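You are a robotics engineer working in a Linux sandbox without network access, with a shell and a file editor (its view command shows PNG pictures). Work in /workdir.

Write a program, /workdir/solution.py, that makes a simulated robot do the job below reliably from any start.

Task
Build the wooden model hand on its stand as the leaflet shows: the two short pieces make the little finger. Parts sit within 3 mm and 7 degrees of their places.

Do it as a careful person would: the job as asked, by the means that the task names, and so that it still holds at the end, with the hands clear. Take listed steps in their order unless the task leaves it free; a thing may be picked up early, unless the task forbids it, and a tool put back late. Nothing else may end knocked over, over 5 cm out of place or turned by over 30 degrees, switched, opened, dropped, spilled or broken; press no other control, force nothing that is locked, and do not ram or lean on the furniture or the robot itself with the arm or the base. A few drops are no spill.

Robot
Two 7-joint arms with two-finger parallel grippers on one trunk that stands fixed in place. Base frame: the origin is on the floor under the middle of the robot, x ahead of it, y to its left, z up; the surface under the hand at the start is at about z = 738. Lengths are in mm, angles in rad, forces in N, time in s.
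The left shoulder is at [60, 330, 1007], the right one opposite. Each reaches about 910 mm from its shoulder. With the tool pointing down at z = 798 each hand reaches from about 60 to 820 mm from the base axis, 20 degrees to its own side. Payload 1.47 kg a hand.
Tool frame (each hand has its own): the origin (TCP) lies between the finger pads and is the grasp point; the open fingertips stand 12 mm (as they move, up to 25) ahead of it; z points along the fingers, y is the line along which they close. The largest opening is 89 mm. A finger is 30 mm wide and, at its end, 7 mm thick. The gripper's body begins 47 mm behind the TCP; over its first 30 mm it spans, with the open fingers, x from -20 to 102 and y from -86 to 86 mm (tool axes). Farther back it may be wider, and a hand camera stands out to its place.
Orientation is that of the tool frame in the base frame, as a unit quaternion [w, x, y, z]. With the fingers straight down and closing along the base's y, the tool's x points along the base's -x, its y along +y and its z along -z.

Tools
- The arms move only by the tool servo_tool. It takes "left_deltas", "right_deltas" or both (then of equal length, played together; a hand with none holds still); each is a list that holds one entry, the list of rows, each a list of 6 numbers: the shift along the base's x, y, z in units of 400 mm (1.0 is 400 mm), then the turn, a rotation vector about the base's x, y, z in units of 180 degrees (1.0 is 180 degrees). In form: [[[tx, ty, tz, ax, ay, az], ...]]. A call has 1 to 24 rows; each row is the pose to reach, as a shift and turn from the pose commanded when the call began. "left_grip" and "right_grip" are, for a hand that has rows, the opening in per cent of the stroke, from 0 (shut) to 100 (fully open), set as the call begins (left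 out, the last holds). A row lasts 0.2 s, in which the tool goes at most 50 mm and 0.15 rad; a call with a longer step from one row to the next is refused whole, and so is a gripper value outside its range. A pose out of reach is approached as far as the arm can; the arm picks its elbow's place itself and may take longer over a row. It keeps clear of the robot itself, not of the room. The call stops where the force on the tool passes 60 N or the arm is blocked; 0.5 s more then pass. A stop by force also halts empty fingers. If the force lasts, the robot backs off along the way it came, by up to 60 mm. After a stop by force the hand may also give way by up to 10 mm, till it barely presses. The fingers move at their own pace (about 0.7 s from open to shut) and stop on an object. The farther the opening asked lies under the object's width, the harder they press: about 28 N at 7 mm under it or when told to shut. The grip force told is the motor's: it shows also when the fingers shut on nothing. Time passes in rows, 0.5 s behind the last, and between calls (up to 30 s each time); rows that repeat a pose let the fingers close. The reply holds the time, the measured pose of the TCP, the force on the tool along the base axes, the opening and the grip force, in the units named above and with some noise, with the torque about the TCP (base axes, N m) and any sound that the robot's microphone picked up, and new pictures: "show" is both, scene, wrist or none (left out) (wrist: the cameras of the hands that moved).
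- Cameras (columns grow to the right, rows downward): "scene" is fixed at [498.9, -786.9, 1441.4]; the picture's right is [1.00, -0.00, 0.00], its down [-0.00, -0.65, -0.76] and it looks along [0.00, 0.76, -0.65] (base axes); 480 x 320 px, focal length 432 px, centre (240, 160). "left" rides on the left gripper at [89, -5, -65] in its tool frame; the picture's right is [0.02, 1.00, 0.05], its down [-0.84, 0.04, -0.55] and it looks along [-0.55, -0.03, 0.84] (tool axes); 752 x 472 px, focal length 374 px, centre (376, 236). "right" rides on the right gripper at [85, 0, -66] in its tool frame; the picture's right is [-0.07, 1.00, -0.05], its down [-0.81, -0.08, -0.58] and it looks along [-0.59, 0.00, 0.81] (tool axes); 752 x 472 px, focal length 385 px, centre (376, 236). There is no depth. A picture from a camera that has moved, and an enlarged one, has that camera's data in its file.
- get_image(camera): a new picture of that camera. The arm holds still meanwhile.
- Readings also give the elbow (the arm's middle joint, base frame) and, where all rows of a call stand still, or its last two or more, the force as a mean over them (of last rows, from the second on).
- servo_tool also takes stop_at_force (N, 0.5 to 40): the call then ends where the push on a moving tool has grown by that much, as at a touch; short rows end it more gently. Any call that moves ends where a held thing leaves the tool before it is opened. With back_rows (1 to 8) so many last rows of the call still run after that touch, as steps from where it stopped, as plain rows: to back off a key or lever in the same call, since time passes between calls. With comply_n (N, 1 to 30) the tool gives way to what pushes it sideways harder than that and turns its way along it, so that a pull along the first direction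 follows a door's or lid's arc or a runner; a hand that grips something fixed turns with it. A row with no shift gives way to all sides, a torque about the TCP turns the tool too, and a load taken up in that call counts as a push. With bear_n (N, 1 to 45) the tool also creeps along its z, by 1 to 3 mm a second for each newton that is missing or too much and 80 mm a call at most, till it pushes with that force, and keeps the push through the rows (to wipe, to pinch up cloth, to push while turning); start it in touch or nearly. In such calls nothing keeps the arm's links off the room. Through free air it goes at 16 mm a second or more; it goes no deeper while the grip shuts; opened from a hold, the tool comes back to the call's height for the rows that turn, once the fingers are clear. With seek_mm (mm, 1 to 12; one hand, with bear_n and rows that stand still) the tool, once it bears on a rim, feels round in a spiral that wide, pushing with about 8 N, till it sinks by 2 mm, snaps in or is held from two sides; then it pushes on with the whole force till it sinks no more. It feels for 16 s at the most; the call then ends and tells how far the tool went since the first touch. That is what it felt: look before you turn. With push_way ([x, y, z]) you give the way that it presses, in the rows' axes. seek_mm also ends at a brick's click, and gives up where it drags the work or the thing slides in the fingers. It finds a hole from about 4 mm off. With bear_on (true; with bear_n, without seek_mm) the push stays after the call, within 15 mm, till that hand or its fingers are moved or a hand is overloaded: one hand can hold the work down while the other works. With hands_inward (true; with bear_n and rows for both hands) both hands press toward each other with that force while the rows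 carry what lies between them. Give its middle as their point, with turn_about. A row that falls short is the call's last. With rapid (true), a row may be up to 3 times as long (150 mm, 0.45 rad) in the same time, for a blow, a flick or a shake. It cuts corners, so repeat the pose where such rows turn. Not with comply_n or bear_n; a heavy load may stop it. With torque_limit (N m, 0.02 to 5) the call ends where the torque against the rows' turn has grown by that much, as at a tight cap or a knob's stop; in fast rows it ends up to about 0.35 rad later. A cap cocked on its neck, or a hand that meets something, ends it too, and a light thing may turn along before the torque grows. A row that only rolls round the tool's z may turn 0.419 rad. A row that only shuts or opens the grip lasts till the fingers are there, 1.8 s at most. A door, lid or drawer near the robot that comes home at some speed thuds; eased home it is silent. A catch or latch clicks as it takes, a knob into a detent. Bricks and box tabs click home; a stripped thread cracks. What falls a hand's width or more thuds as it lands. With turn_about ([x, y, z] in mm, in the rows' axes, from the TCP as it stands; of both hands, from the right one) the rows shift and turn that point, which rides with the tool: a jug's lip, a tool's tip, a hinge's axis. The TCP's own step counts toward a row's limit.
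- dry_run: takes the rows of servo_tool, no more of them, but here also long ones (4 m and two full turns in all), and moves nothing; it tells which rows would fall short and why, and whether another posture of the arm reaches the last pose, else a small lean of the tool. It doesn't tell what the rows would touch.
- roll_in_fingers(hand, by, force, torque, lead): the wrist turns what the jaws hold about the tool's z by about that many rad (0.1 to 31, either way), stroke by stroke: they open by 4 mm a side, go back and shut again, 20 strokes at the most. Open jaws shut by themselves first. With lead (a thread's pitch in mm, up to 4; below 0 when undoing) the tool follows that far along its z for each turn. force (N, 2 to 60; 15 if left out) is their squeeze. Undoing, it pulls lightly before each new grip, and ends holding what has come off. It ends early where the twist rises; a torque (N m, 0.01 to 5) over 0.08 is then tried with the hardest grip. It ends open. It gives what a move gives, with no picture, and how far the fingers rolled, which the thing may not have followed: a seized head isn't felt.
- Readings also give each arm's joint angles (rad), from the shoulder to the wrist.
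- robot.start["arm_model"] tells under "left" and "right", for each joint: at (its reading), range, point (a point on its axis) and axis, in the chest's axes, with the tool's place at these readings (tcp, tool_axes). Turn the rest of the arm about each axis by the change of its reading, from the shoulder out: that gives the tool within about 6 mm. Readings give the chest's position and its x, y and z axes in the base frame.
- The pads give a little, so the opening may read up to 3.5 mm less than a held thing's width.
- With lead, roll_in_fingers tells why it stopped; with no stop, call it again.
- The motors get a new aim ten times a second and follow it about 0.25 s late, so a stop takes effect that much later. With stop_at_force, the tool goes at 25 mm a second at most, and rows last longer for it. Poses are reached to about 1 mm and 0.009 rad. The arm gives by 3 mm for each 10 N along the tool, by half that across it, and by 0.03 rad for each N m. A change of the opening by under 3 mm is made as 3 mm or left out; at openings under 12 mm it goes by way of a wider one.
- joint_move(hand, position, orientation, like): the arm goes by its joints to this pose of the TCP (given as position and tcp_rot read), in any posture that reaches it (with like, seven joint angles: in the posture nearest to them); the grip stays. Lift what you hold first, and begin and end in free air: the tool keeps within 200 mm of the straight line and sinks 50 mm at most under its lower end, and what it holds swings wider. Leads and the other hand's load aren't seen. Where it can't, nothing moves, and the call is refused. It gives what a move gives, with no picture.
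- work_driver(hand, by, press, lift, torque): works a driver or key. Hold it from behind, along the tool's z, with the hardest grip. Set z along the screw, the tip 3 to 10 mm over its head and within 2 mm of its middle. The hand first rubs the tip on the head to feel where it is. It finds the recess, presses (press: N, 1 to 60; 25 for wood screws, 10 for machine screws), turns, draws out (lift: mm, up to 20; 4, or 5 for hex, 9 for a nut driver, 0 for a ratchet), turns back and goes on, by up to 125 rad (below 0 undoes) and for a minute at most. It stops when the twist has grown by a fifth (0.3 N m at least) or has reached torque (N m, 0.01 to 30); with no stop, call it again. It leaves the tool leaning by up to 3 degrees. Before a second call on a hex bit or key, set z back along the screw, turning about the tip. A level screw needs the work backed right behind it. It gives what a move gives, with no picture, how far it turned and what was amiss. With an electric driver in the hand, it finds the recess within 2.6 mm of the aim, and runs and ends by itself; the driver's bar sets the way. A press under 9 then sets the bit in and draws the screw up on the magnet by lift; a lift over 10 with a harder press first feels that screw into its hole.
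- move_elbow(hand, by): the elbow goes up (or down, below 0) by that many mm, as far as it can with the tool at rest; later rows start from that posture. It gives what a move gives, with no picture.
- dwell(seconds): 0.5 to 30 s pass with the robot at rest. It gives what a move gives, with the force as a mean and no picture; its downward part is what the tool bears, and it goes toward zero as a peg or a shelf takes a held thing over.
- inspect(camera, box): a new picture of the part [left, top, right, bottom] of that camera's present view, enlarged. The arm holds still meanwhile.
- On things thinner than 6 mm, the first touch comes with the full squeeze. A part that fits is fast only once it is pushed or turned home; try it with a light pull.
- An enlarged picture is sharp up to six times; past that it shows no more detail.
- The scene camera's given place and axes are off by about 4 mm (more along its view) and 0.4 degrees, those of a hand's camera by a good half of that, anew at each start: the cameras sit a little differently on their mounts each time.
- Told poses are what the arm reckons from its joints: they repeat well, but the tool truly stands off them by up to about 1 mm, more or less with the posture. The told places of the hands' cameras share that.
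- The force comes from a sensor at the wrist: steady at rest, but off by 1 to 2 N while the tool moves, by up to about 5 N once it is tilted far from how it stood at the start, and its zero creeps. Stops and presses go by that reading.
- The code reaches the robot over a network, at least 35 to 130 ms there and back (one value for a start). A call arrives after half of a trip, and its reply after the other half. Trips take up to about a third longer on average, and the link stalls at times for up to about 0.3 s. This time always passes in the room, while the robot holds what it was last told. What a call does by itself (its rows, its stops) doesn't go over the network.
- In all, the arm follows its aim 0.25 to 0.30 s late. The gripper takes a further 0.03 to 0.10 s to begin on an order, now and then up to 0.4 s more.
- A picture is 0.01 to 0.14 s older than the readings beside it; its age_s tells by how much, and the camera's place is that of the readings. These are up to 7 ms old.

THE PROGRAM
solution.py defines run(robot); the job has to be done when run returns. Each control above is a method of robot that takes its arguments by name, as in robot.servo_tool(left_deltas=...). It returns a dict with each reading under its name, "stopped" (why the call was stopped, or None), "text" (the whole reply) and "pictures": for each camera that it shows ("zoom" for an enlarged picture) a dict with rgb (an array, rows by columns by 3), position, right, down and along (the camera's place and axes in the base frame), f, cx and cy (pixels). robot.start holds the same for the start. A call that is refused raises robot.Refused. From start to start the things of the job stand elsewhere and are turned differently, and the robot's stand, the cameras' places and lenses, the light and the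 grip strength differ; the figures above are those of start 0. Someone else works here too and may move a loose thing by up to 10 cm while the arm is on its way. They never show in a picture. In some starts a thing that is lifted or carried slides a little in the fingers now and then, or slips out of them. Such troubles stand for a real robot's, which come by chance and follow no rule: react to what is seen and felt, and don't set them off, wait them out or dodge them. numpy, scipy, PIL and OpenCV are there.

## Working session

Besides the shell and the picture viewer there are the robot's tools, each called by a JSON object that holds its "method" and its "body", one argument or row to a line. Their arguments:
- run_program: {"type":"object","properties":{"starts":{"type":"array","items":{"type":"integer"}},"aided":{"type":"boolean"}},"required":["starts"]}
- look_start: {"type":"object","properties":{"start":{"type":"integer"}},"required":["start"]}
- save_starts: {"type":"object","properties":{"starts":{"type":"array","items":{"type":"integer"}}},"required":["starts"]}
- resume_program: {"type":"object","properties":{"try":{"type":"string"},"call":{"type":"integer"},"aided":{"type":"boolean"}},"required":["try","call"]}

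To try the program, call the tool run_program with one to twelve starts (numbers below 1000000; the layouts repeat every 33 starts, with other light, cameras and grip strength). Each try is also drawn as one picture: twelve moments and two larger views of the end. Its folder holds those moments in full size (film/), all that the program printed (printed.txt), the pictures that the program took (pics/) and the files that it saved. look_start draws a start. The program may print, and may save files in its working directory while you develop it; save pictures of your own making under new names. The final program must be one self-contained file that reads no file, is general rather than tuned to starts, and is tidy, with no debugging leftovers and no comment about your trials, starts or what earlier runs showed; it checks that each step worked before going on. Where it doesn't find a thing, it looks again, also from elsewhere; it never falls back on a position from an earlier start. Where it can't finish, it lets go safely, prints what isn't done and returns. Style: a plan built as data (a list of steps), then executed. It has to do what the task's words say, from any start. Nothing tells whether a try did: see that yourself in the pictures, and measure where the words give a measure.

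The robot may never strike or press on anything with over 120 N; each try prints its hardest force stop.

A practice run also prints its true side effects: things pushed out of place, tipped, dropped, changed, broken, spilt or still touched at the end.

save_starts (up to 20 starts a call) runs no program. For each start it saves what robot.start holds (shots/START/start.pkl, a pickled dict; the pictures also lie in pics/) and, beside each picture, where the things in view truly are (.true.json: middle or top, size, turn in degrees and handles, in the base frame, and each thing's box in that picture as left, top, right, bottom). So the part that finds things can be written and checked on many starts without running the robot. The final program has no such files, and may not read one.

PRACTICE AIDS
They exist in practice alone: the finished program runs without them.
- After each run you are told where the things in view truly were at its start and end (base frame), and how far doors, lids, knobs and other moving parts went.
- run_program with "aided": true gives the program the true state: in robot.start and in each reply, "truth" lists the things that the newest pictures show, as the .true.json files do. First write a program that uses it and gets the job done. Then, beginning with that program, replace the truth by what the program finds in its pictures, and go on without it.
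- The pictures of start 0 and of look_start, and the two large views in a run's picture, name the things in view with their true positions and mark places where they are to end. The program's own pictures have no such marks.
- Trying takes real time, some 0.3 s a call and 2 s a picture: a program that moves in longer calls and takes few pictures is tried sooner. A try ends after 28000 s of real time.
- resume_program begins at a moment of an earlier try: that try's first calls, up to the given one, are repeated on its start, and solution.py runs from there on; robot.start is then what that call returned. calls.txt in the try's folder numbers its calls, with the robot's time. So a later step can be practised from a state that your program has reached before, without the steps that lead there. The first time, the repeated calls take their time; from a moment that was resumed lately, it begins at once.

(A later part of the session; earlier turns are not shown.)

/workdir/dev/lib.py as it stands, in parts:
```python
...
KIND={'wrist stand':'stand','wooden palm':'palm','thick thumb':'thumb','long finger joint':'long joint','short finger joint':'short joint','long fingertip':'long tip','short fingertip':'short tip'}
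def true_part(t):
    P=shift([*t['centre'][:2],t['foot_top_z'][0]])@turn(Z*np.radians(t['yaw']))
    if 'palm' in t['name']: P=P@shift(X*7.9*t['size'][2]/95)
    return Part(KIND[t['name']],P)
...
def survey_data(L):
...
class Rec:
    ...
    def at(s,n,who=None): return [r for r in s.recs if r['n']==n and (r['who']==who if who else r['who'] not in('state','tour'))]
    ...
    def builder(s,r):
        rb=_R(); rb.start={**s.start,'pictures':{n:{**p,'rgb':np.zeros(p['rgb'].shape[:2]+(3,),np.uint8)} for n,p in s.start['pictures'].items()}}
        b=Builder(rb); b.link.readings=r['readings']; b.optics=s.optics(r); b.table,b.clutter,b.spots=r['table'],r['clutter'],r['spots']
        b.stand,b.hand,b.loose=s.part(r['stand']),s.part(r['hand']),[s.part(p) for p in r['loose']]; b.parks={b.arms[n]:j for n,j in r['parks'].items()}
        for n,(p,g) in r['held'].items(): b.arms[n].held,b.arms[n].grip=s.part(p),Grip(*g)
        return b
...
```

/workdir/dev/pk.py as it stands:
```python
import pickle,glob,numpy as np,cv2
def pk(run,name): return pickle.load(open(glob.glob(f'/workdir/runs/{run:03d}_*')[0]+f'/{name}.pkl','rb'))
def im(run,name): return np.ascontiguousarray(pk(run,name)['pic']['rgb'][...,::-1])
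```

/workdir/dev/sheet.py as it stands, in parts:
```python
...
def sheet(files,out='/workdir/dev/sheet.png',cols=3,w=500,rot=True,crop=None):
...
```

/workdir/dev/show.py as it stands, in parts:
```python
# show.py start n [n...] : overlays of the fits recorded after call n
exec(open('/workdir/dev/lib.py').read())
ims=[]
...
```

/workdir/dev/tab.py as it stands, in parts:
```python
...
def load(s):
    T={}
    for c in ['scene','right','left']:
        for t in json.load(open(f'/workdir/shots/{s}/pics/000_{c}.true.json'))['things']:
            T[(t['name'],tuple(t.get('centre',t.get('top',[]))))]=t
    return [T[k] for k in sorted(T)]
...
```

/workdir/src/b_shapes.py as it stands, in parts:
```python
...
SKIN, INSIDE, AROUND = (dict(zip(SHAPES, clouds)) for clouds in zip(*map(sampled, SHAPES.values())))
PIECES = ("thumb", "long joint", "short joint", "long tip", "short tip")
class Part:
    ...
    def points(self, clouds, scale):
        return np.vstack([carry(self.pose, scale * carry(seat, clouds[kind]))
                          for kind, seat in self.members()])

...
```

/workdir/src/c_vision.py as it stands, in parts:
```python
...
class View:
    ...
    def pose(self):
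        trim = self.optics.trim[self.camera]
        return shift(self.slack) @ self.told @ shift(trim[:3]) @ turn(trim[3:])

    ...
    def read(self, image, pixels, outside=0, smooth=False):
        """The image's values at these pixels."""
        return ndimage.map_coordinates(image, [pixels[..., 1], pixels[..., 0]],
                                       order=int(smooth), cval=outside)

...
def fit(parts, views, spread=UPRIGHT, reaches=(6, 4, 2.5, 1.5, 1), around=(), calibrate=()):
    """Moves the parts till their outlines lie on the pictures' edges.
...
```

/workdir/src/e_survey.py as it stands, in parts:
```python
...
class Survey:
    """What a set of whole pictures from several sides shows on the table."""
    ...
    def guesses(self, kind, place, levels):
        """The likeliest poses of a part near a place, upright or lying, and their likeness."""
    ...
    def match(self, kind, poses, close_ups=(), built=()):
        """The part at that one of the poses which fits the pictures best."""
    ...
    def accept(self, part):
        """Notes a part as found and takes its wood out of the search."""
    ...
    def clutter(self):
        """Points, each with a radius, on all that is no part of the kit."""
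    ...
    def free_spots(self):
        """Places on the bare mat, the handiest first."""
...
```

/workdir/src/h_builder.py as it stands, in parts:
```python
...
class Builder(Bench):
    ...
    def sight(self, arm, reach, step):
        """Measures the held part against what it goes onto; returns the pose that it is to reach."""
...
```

View /workdir/dev/sheet.png

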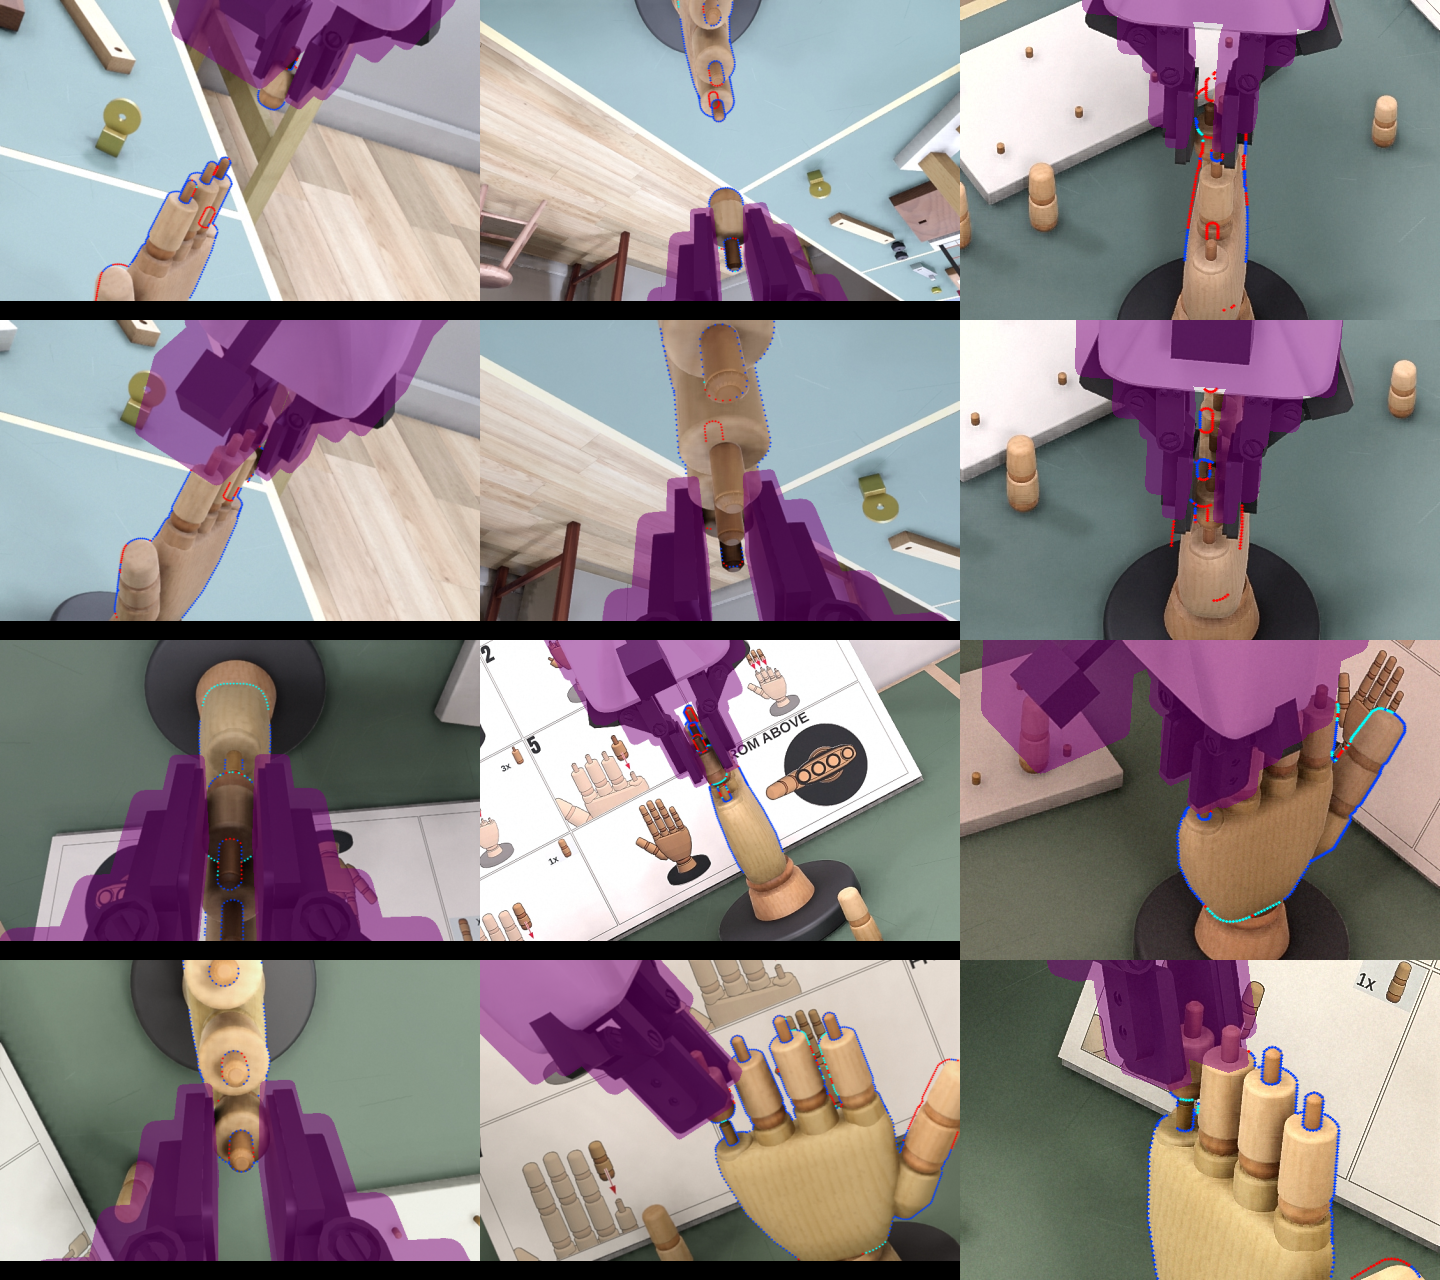

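```bash
cd /workdir
grep -h 'calibrate s' runs/016_*/printed.txt | cut -c1-45; grep -h -A1 'calibrate s' runs/016_*/printed.txt | grep -o "'scene.*"
cat > dev/mkworlds.py <<'E'
import os; os.environ['OMP_NUM_THREADS']=os.environ['OPENBLAS_NUM_THREADS']='1'
exec(open('/workdir/dev/lib.py').read()); cv2.setNumThreads(1)
for L in map(int,sys.argv[1:]):
    views,T,arms=survey_data(L); hv=[v for v in views if v.camera!='scene']; op=hv[0].optics
    tp=[t for t in T if t['name'] in KIND]; op.scale=[t for t in tp if 'palm' in t['name']][0]['size'][0]/102.3
    parts=[true_part(t) for t in tp]; st=[p for p in parts if p.kind=='stand'][0]
    fit([p for p in parts if p.kind not in PIECES],hv,[2,2,.1,1e-4,1e-4,.5],(7,5,4,3,2,2),calibrate=('left','right'))
    S=Survey(hv,st.pose[2,3])
    for i,(p,t) in enumerate(zip(parts,tp)):
        if t['tilt']>45: parts[i]=S.match(p.kind,S.guesses(p.kind,np.array(t['centre'][:2]),[0])[0])
    for p in parts: S.accept(p)
    start=arms['left'].link.robot.start
    start={**start,'pictures':{n:{**p,'rgb':np.zeros(p['rgb'].shape[:2]+(0,))} for n,p in start['pictures'].items()}}
    pp=lambda p:(p.kind,p.pose,[],1)
    r=dict(readings={k:v for k,v in start.items() if k!='pictures'},table=S.table,clutter=np.float32(S.clutter()),spots=S.free_spots(),stand=pp(st),hand=None,loose=[pp(p) for p in parts if p is not st],parks={},optics=(op.scale,op.trim),held={})
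    os.makedirs('/workdir/dev/worlds',exist_ok=True); pickle.dump((start,r),open(f'/workdir/dev/worlds/{L}.pkl','wb')); print(L,len(parts),len(r['clutter']),len(r['spots']),round(op.scale,2),end=' | ')
E
python3 dev/mkworlds.py $(seq 0 16) > /tmp/a 2>&1 & python3 dev/mkworlds.py $(seq 17 32) > /tmp/b 2>&1; wait; cat /tmp/a /tmp/b
cat >> dev/lib.py <<'E'
def world(L):
    R=Rec.__new__(Rec); R.start,r=pickle.load(open(f'/workdir/dev/worlds/{L}.pkl','rb')); return R.builder(r)
def plan_view(b,size=250):
    im=np.zeros((400,520,3),np.uint8); at=lambda p:(int((620-p[1])/2.4),int((1100-p[0])/2.4))
    for p in b.clutter[np.argsort(b.clutter[:,2])]:
        h=p[2]-b.table
        if p[3]<40: cv2.circle(im,at(p),1,(120,120,120) if p[3]>10 else (255,120,0) if p[3]==2 else (0,int(max(0,255-1.6*h)),255),-1)
    for q in b.parts():
        for p in q.points(SKIN,b.scale)[::3]: cv2.circle(im,at(p),1,(255,255,255),-1)
    for p in b.spots: cv2.circle(im,at(p),5,(0,255,0),2)
    return im
E
python3 - <<'E'
exec(open('/workdir/dev/lib.py').read())
ims=[]
for L in range(33): im=plan_view(world(L)); cv2.putText(im,str(L),(5,390),0,1.2,(255,255,255),2); ims.append(im)
sheet(ims,cols=6,w=260,rot=False)
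E
```

```text
[47 t77 c6]   calibrate s stand 0.82 d[ 0.  0
[53 t88 c6]   calibrate s stand 0.84 d[-0. -0
[52 t79 c6]   calibrate s stand 0.09 d[ 0.  0
[43 t64 c6]   calibrate s stand 0.83 d[0. 0. 
[47 t68 c6]   calibrate s stand 0.84 d[-0.  0
[41 t57 c6]   calibrate s stand 0.74 d[-0.  0
'scene': array([-0.36, -0.93,  0.37,  0.  , -0.  ,  0.  ])}
'scene': array([ 0.05, -0.34, -1.72,  0.  ,  0.  , -0.  ])}
'scene': array([-0.51, -1.67, -1.8 ,  0.  , -0.  ,  0.  ])}
'scene': array([ 2.19,  1.55, -1.19, -0.01,  0.  ,  0.  ])}
'scene': array([ 0.34,  2.08,  0.05, -0.01,  0.01, -0.01])}
'scene': array([-1.16, -1.06,  2.09, -0.  , -0.  , -0.  ])}
0 11 13857 5 1.07 | 1 11 9845 5 1.07 | 2 11 11410 5 1.0 | 3 11 7524 5 0.97 | 4 11 8034 5 0.96 | 5 11 6383 5 1.0 | 6 11 7604 5 1.0 | 7 11 16117 5 0.95 | 8 11 8018 5 0.94 | 9 11 4155 5 1.03 | 10 11 7275 5 0.98 | 11 11 5380 5 0.97 | 12 11 10868 5 0.96 | 13 11 11775 5 1.06 | 14 11 11936 5 1.07 | 15 11 6250 5 1.02 | 16 11 5430 5 0.95 | 17 11 14275 5 0.99 | 18 11 9155 5 0.96 | 19 11 7577 5 0.93 | 20 11 11804 5 0.98 | 21 11 10413 5 0.95 | 22 11 8245 5 1.06 | 23 11 21230 5 1.03 | 24 11 7085 5 0.97 | 25 11 14012 5 0.99 | 26 11 4997 5 1.08 | 27 11 12070 5 1.03 | 28 11 11575 5 0.97 | 29 11 15600 5 0.96 | 30 11 17844 5 0.98 | 31 11 4756 5 1.07 | 32 11 8799 5 0.99 | 
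```

View /workdir/dev/sheet.png

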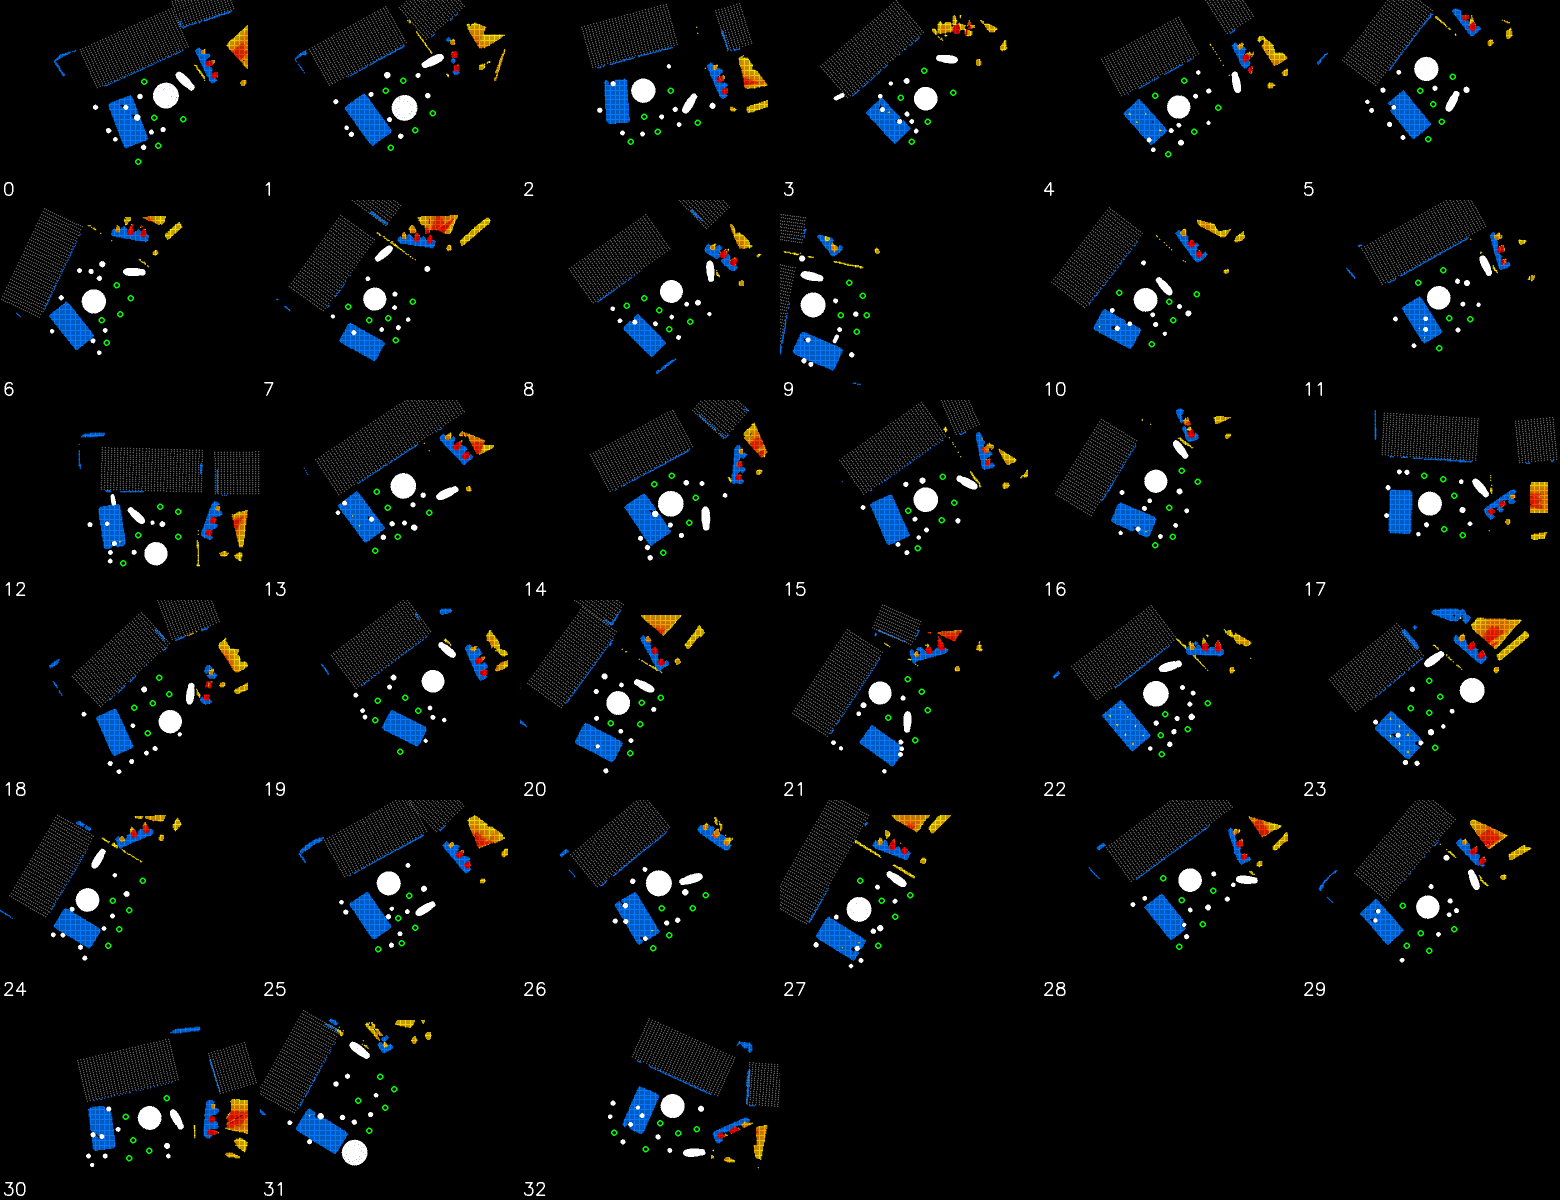

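```bash
cd /workdir && wc -l src/*.py dev/*.py && cat src/a_*.py src/b_*.py
```

```text
    72 src/a_geometry.py
   200 src/b_shapes.py
   235 src/c_vision.py
   199 src/d_arms.py
   276 src/e_survey.py
   177 src/f_planning.py
   238 src/g_bench.py
   282 src/h_builder.py
    62 dev/base.py
    53 dev/cal.py
    26 dev/col.py
    15 dev/e1.py
    46 dev/e2.py
    41 dev/e3.py
    31 dev/e4.py
    35 dev/e5.py
    38 dev/e6.py
     7 dev/ed.py
    19 dev/ik0.py
    73 dev/lib.py
    16 dev/mkworlds.py
    26 dev/ortho.py
     3 dev/pk.py
    29 dev/rect.py
    13 dev/rect2.py
   112 dev/shapes_fit.py
    14 dev/sheet.py
    12 dev/show.py
    17 dev/sum.py
    16 dev/t1.py
    25 dev/t2.py
    18 dev/t3.py
    12 dev/t4.py
    14 dev/tab.py
    66 dev/trace.py
  2518 total
"""Builds the wooden model hand on its stand.

The parts are found by fitting their outlines to pictures from several sides.
Grasps and paths are searched with a model of the arms and of what stands on
the table. Lengths are in mm, angles in rad; a pose is a 4 x 4 matrix.
"""
import itertools
from collections import namedtuple

import cv2
import numpy as np
from scipy import ndimage
from scipy.spatial import ConvexHull
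from scipy.spatial.transform import Rotation

# ---------------------------------------------------------------- geometry

X, Y, Z = np.eye(3)


def unit(v):
    return v / np.maximum(np.linalg.norm(v, axis=-1, keepdims=True), 1e-9)


def shift(v):
    pose = np.eye(4)
    pose[:3, 3] = v
    return pose


def turn(rotvec):
    pose = np.eye(4)
    pose[:3, :3] = cv2.Rodrigues(np.array(rotvec, float))[0]
    return pose


def inverse(pose):
    return np.linalg.inv(pose)


def carry(pose, points):
    return np.asarray(points, float) @ pose[:3, :3].T + pose[:3, 3]


def nudged(pose, move, rotvec=(0, 0, 0), about=None):
    """The pose turned about a point (its origin by default) and moved, in base axes."""
    about = pose[:3, 3] if about is None else about
    return shift(about + move) @ turn(rotvec) @ shift(-about) @ pose


def between(a, b):
    """The shift and the rotation vector that lead from pose a to pose b."""
    return b[:3, 3] - a[:3, 3], Rotation.from_matrix(b[:3, :3] @ a[:3, :3].T).as_rotvec()


def angle(u, v):
    return float(np.arccos(np.clip(unit(u) @ unit(v), -1, 1)))


def heading(v):
    return float(np.arctan2(v[1], v[0]))


def corners(low, high):
    return np.array(list(itertools.product(*zip(low, high))), float)


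def lattice(low, high, step):
    axes = [np.arange(np.floor(a / step), np.ceil(b / step) + 1) * step for a, b in zip(low, high)]
    return np.stack(np.meshgrid(*axes, indexing="ij"), -1).reshape(-1, len(axes))


# ------------------------------------------------------ shapes of the parts
# Every part is a union of convex solids, at the kit's nominal size, with its
# origin in the middle of its underside. The true size is measured as a factor.

Solid = namedtuple("Solid", "points look")


def loft(sections, power=2.0, count=40):
    """Points of oval sections, each given as (half width, half depth, height)."""
    a = np.linspace(0, 2 * np.pi, count, endpoint=False)
    c, s = (np.sign(v) * np.abs(v) ** (2 / power) for v in (np.cos(a), np.sin(a)))
    return np.vstack([np.c_[w * c, d * s, np.full(count, z)] for w, d, z in sections])


def turned(profile, place=np.eye(4), look="wood"):
    return Solid(carry(place, loft([(r, r, z) for r, z in profile])), look)


PEG_LENGTH = 11.5
TENON_LENGTH = 16.0


def peg(place):
    return turned([(2.9, 0), (2.9, 10.2), (1.7, PEG_LENGTH)], place, "peg")


def ball(r):
    return turned([(r - 2.35, 0), (r - 1.05, 2), (r - 0.45, 4.2), (r - 1.2, 8)])


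def joint(r, length):
    body = [(r - 0.3, 8), (r, 9.2), (0.94 * r, length - 1.2), (0.82 * r, length)]
    return [ball(r), turned(body), peg(shift(length * Z))]


def fingertip(r, waist, length):
    lower = [(r - 0.3, 8), (r, 9.2), (0.945 * r, waist - 1), (0.87 * r, waist)]
    ring = [(0.9 * r, waist), (0.875 * r, waist + 2), (0.825 * r, waist + 5)]
    upper = [(0.885 * r, waist + 5), (0.92 * r, waist + 6), (0.82 * r, length - 0.34 * r),
             (0.68 * r, length - 0.11 * r), (0.4 * r, length)]
    return [ball(r), turned(lower), turned(ring), turned(upper)]


SEATS = {
    "wrist": shift([0, 0, 46.2]),
    "thumb": shift([-50, 0, 36.6]) @ turn(-np.radians(35) * Y),
    "index": shift([-33, 0, 78.5]),
    "middle": shift([-11, 0, 83.5]),
    "ring": shift([11, 0, 79.5]),
    "little": shift([32.5, 0, 73.5]),
    "long joint": shift([0, 0, 35.4]),
    "short joint": shift([0, 0, 23.5]),
}
FINGERS = ("index", "middle", "ring", "little")


def palm():
    body = [(21.1, 12.6, 0), (23.8, 14.9, 2), (32.7, 16.7, 18), (40, 16, 36),
            (43.7, 13.5, 60), (42.8, 11.6, 70), (40.5, 9.3, 72)]
    root = [(7.1, -30), (12.6, -18), (11.8, -1.5), (10.7, 0)]
    knuckle = [(10.3, -12), (9.5, -0.9), (8.2, 0)]
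    solids = [Solid(loft(body, 3.4), "wood"), turned(root, SEATS["thumb"]), peg(SEATS["thumb"])]
    for finger in FINGERS:
        solids += [turned(knuckle, SEATS[finger]), peg(SEATS[finger])]
    return solids


def stand():
    tenon = np.vstack([corners([-11.15, -5.1, 46], [11.15, 5.1, 61.3]),
                       corners([-9.9, -4, 46], [9.9, 4, 62.2])])
    return [turned([(52.5, 0), (55, 2.5), (55, 12.8), (53.9, 15.1)], look="dark"),
            turned([(24.4, 16), (20.8, 34.9), (17, 37)]),
            turned([(16, 37), (19, 42), (18.2, 44.6), (17.4, 46.2)]),
            Solid(tenon, "tenon")]


SHAPES = {
    "stand": stand(),
    "palm": palm(),
    "thumb": fingertip(11.5, 28.5, 56),
    "long joint": joint(9.3, 35.4),
    "short joint": joint(8.1, 23.5),
    "long tip": fingertip(8.6, 24.8, 49.1),
    "short tip": fingertip(7.5, 18.5, 36.2),
}
HEIGHT = {kind: max(s.points[:, 2].max() for s in solids) for kind, solids in SHAPES.items()}
RADIUS = {kind: max(s.points[:, 1].max() for s in solids) for kind, solids in SHAPES.items()}


def sampled(solids, step=2.5):
    """Points on a shape's skin, and a few in its wood and in the air around it."""
    points = np.vstack([solid.points for solid in solids])
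    grid = lattice(points.min(0) - 9, points.max(0) + 9, step)
    height, normal = np.full(len(grid), np.inf), np.zeros_like(grid)
    wooden = np.zeros(len(grid), bool)
    for solid in solids:
        faces = ConvexHull(solid.points).equations
        near = np.flatnonzero(np.all((grid > solid.points.min(0) - 9)
                                     & (grid < solid.points.max(0) + 9), 1))
        over = np.float32(grid[near]) @ np.float32(faces[:, :3].T) + np.float32(faces[:, 3])
        closer = over.max(1) < height[near]
        height[near[closer]] = over.max(1)[closer]
        normal[near[closer]] = faces[over.argmax(1)[closer], :3]
        wooden[near[closer]] = solid.look != "dark"
    shell = np.abs(height) < 0.5 * step
    some = np.random.default_rng(0).permutation
    return (grid[shell] - height[shell, None] * normal[shell],
            some(grid[wooden & (height < -1)])[:150],
            some(grid[wooden & (height > 4) & (height < 9)])[:200])


SKIN, INSIDE, AROUND = (dict(zip(SHAPES, clouds)) for clouds in zip(*map(sampled, SHAPES.values())))
PIECES = ("thumb", "long joint", "short joint", "long tip", "short tip")


class Part:
    """A part of the kit where it is believed to be, with the pieces that are built onto it."""

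    def __init__(self, kind, pose, built=()):
        self.kind = kind
        self.pose = pose
        self.built = list(built)
        self.support = self.merit = 0.0

    def members(self):
        return [(self.kind, np.eye(4))] + [(step.kind, step.seat) for step in self.built]

    def solids(self, scale):
        """Its solids in the base frame, without the pegs that pieces cover."""
        taken = np.array([carry(step.seat, 7 * Z) for step in self.built]).reshape(-1, 3)
        solids = [(carry(seat, points), look) for kind, seat in self.members() for points, look in SHAPES[kind]]
        return [Solid(carry(self.pose, scale * points), look) for points, look in solids
                if look != "peg" or np.all(np.linalg.norm(taken - points.mean(0), axis=1) > 2)]

    def points(self, clouds, scale):
        return np.vstack([carry(self.pose, scale * carry(seat, clouds[kind]))
                          for kind, seat in self.members()])

    def middle(self, scale):
        return carry(self.pose, HEIGHT[self.kind] * scale / 2 * Z)

    def seat(self, step, scale):
        """The pose in which the step's part sits on this one."""
        return self.pose @ shift((scale - 1) * step.seat[:3, 3]) @ step.seat


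# ---------------------------------------------------------------- the plan

Step = namedtuple("Step", "name kind seat")

PLAN = [
    Step("palm", "palm", SEATS["wrist"]),
    Step("thumb", "thumb", SEATS["thumb"]),
    Step("index finger's joint", "long joint", SEATS["index"]),
    Step("middle finger's joint", "long joint", SEATS["middle"]),
    Step("ring finger's joint", "long joint", SEATS["ring"]),
    Step("little finger's joint", "short joint", SEATS["little"]),
    Step("index finger's tip", "long tip", SEATS["index"] @ SEATS["long joint"]),
    Step("middle finger's tip", "long tip", SEATS["middle"] @ SEATS["long joint"]),
    Step("ring finger's tip", "long tip", SEATS["ring"] @ SEATS["long joint"]),
    Step("little finger's tip", "short tip", SEATS["little"] @ SEATS["short joint"]),
]


# ----------------------------------------------------- shape of the gripper

def finger_reach(opening):
    """How far the fingertips stand ahead of the TCP."""
    return np.sqrt(55.0 ** 2 - (opening / 2 - 8.7) ** 2) - 30.0


def finger_boxes(opening):
    """Pads, ribs and links of both fingers as (low, high) corners in the tool frame."""
    y, tip = opening / 2, finger_reach(opening)
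    one = np.array([
        [[-15.5, y, tip - 40], [15.5, y + 7, tip]],
        [[-8, y + 2, tip - 50], [8, y + 14, tip - 9]],
        [[-15, min(y + 4, 20), -50], [15, y + 17, tip - 40]],
        [[-7, y + 14, -50], [7, y + 30, tip - 45]],
    ])
    other = one.copy()
    other[:, :, 1] = -one[:, ::-1, 1]
    return np.stack([one, other], 1).reshape(-1, 2, 3)


BODY_BOXES = np.array([
    [[-22, -52, -85], [22, 52, -47]],
    [[-37, -52, -160], [37, 52, -85]],
    [[-58, -18, -122], [-32, 18, -84]],
    [[70, -21, -104], [114, 21, -60]],
    [[30, -15, -135], [95, 15, -90]],
    [[-45, -45, -260], [45, 45, -160]],
], float)


def hand_boxes(opening):
    wide = opening / 2 + 42
    return np.vstack([finger_boxes(opening), [[[-10, -wide, -88], [10, wide, -42]]], BODY_BOXES])
```

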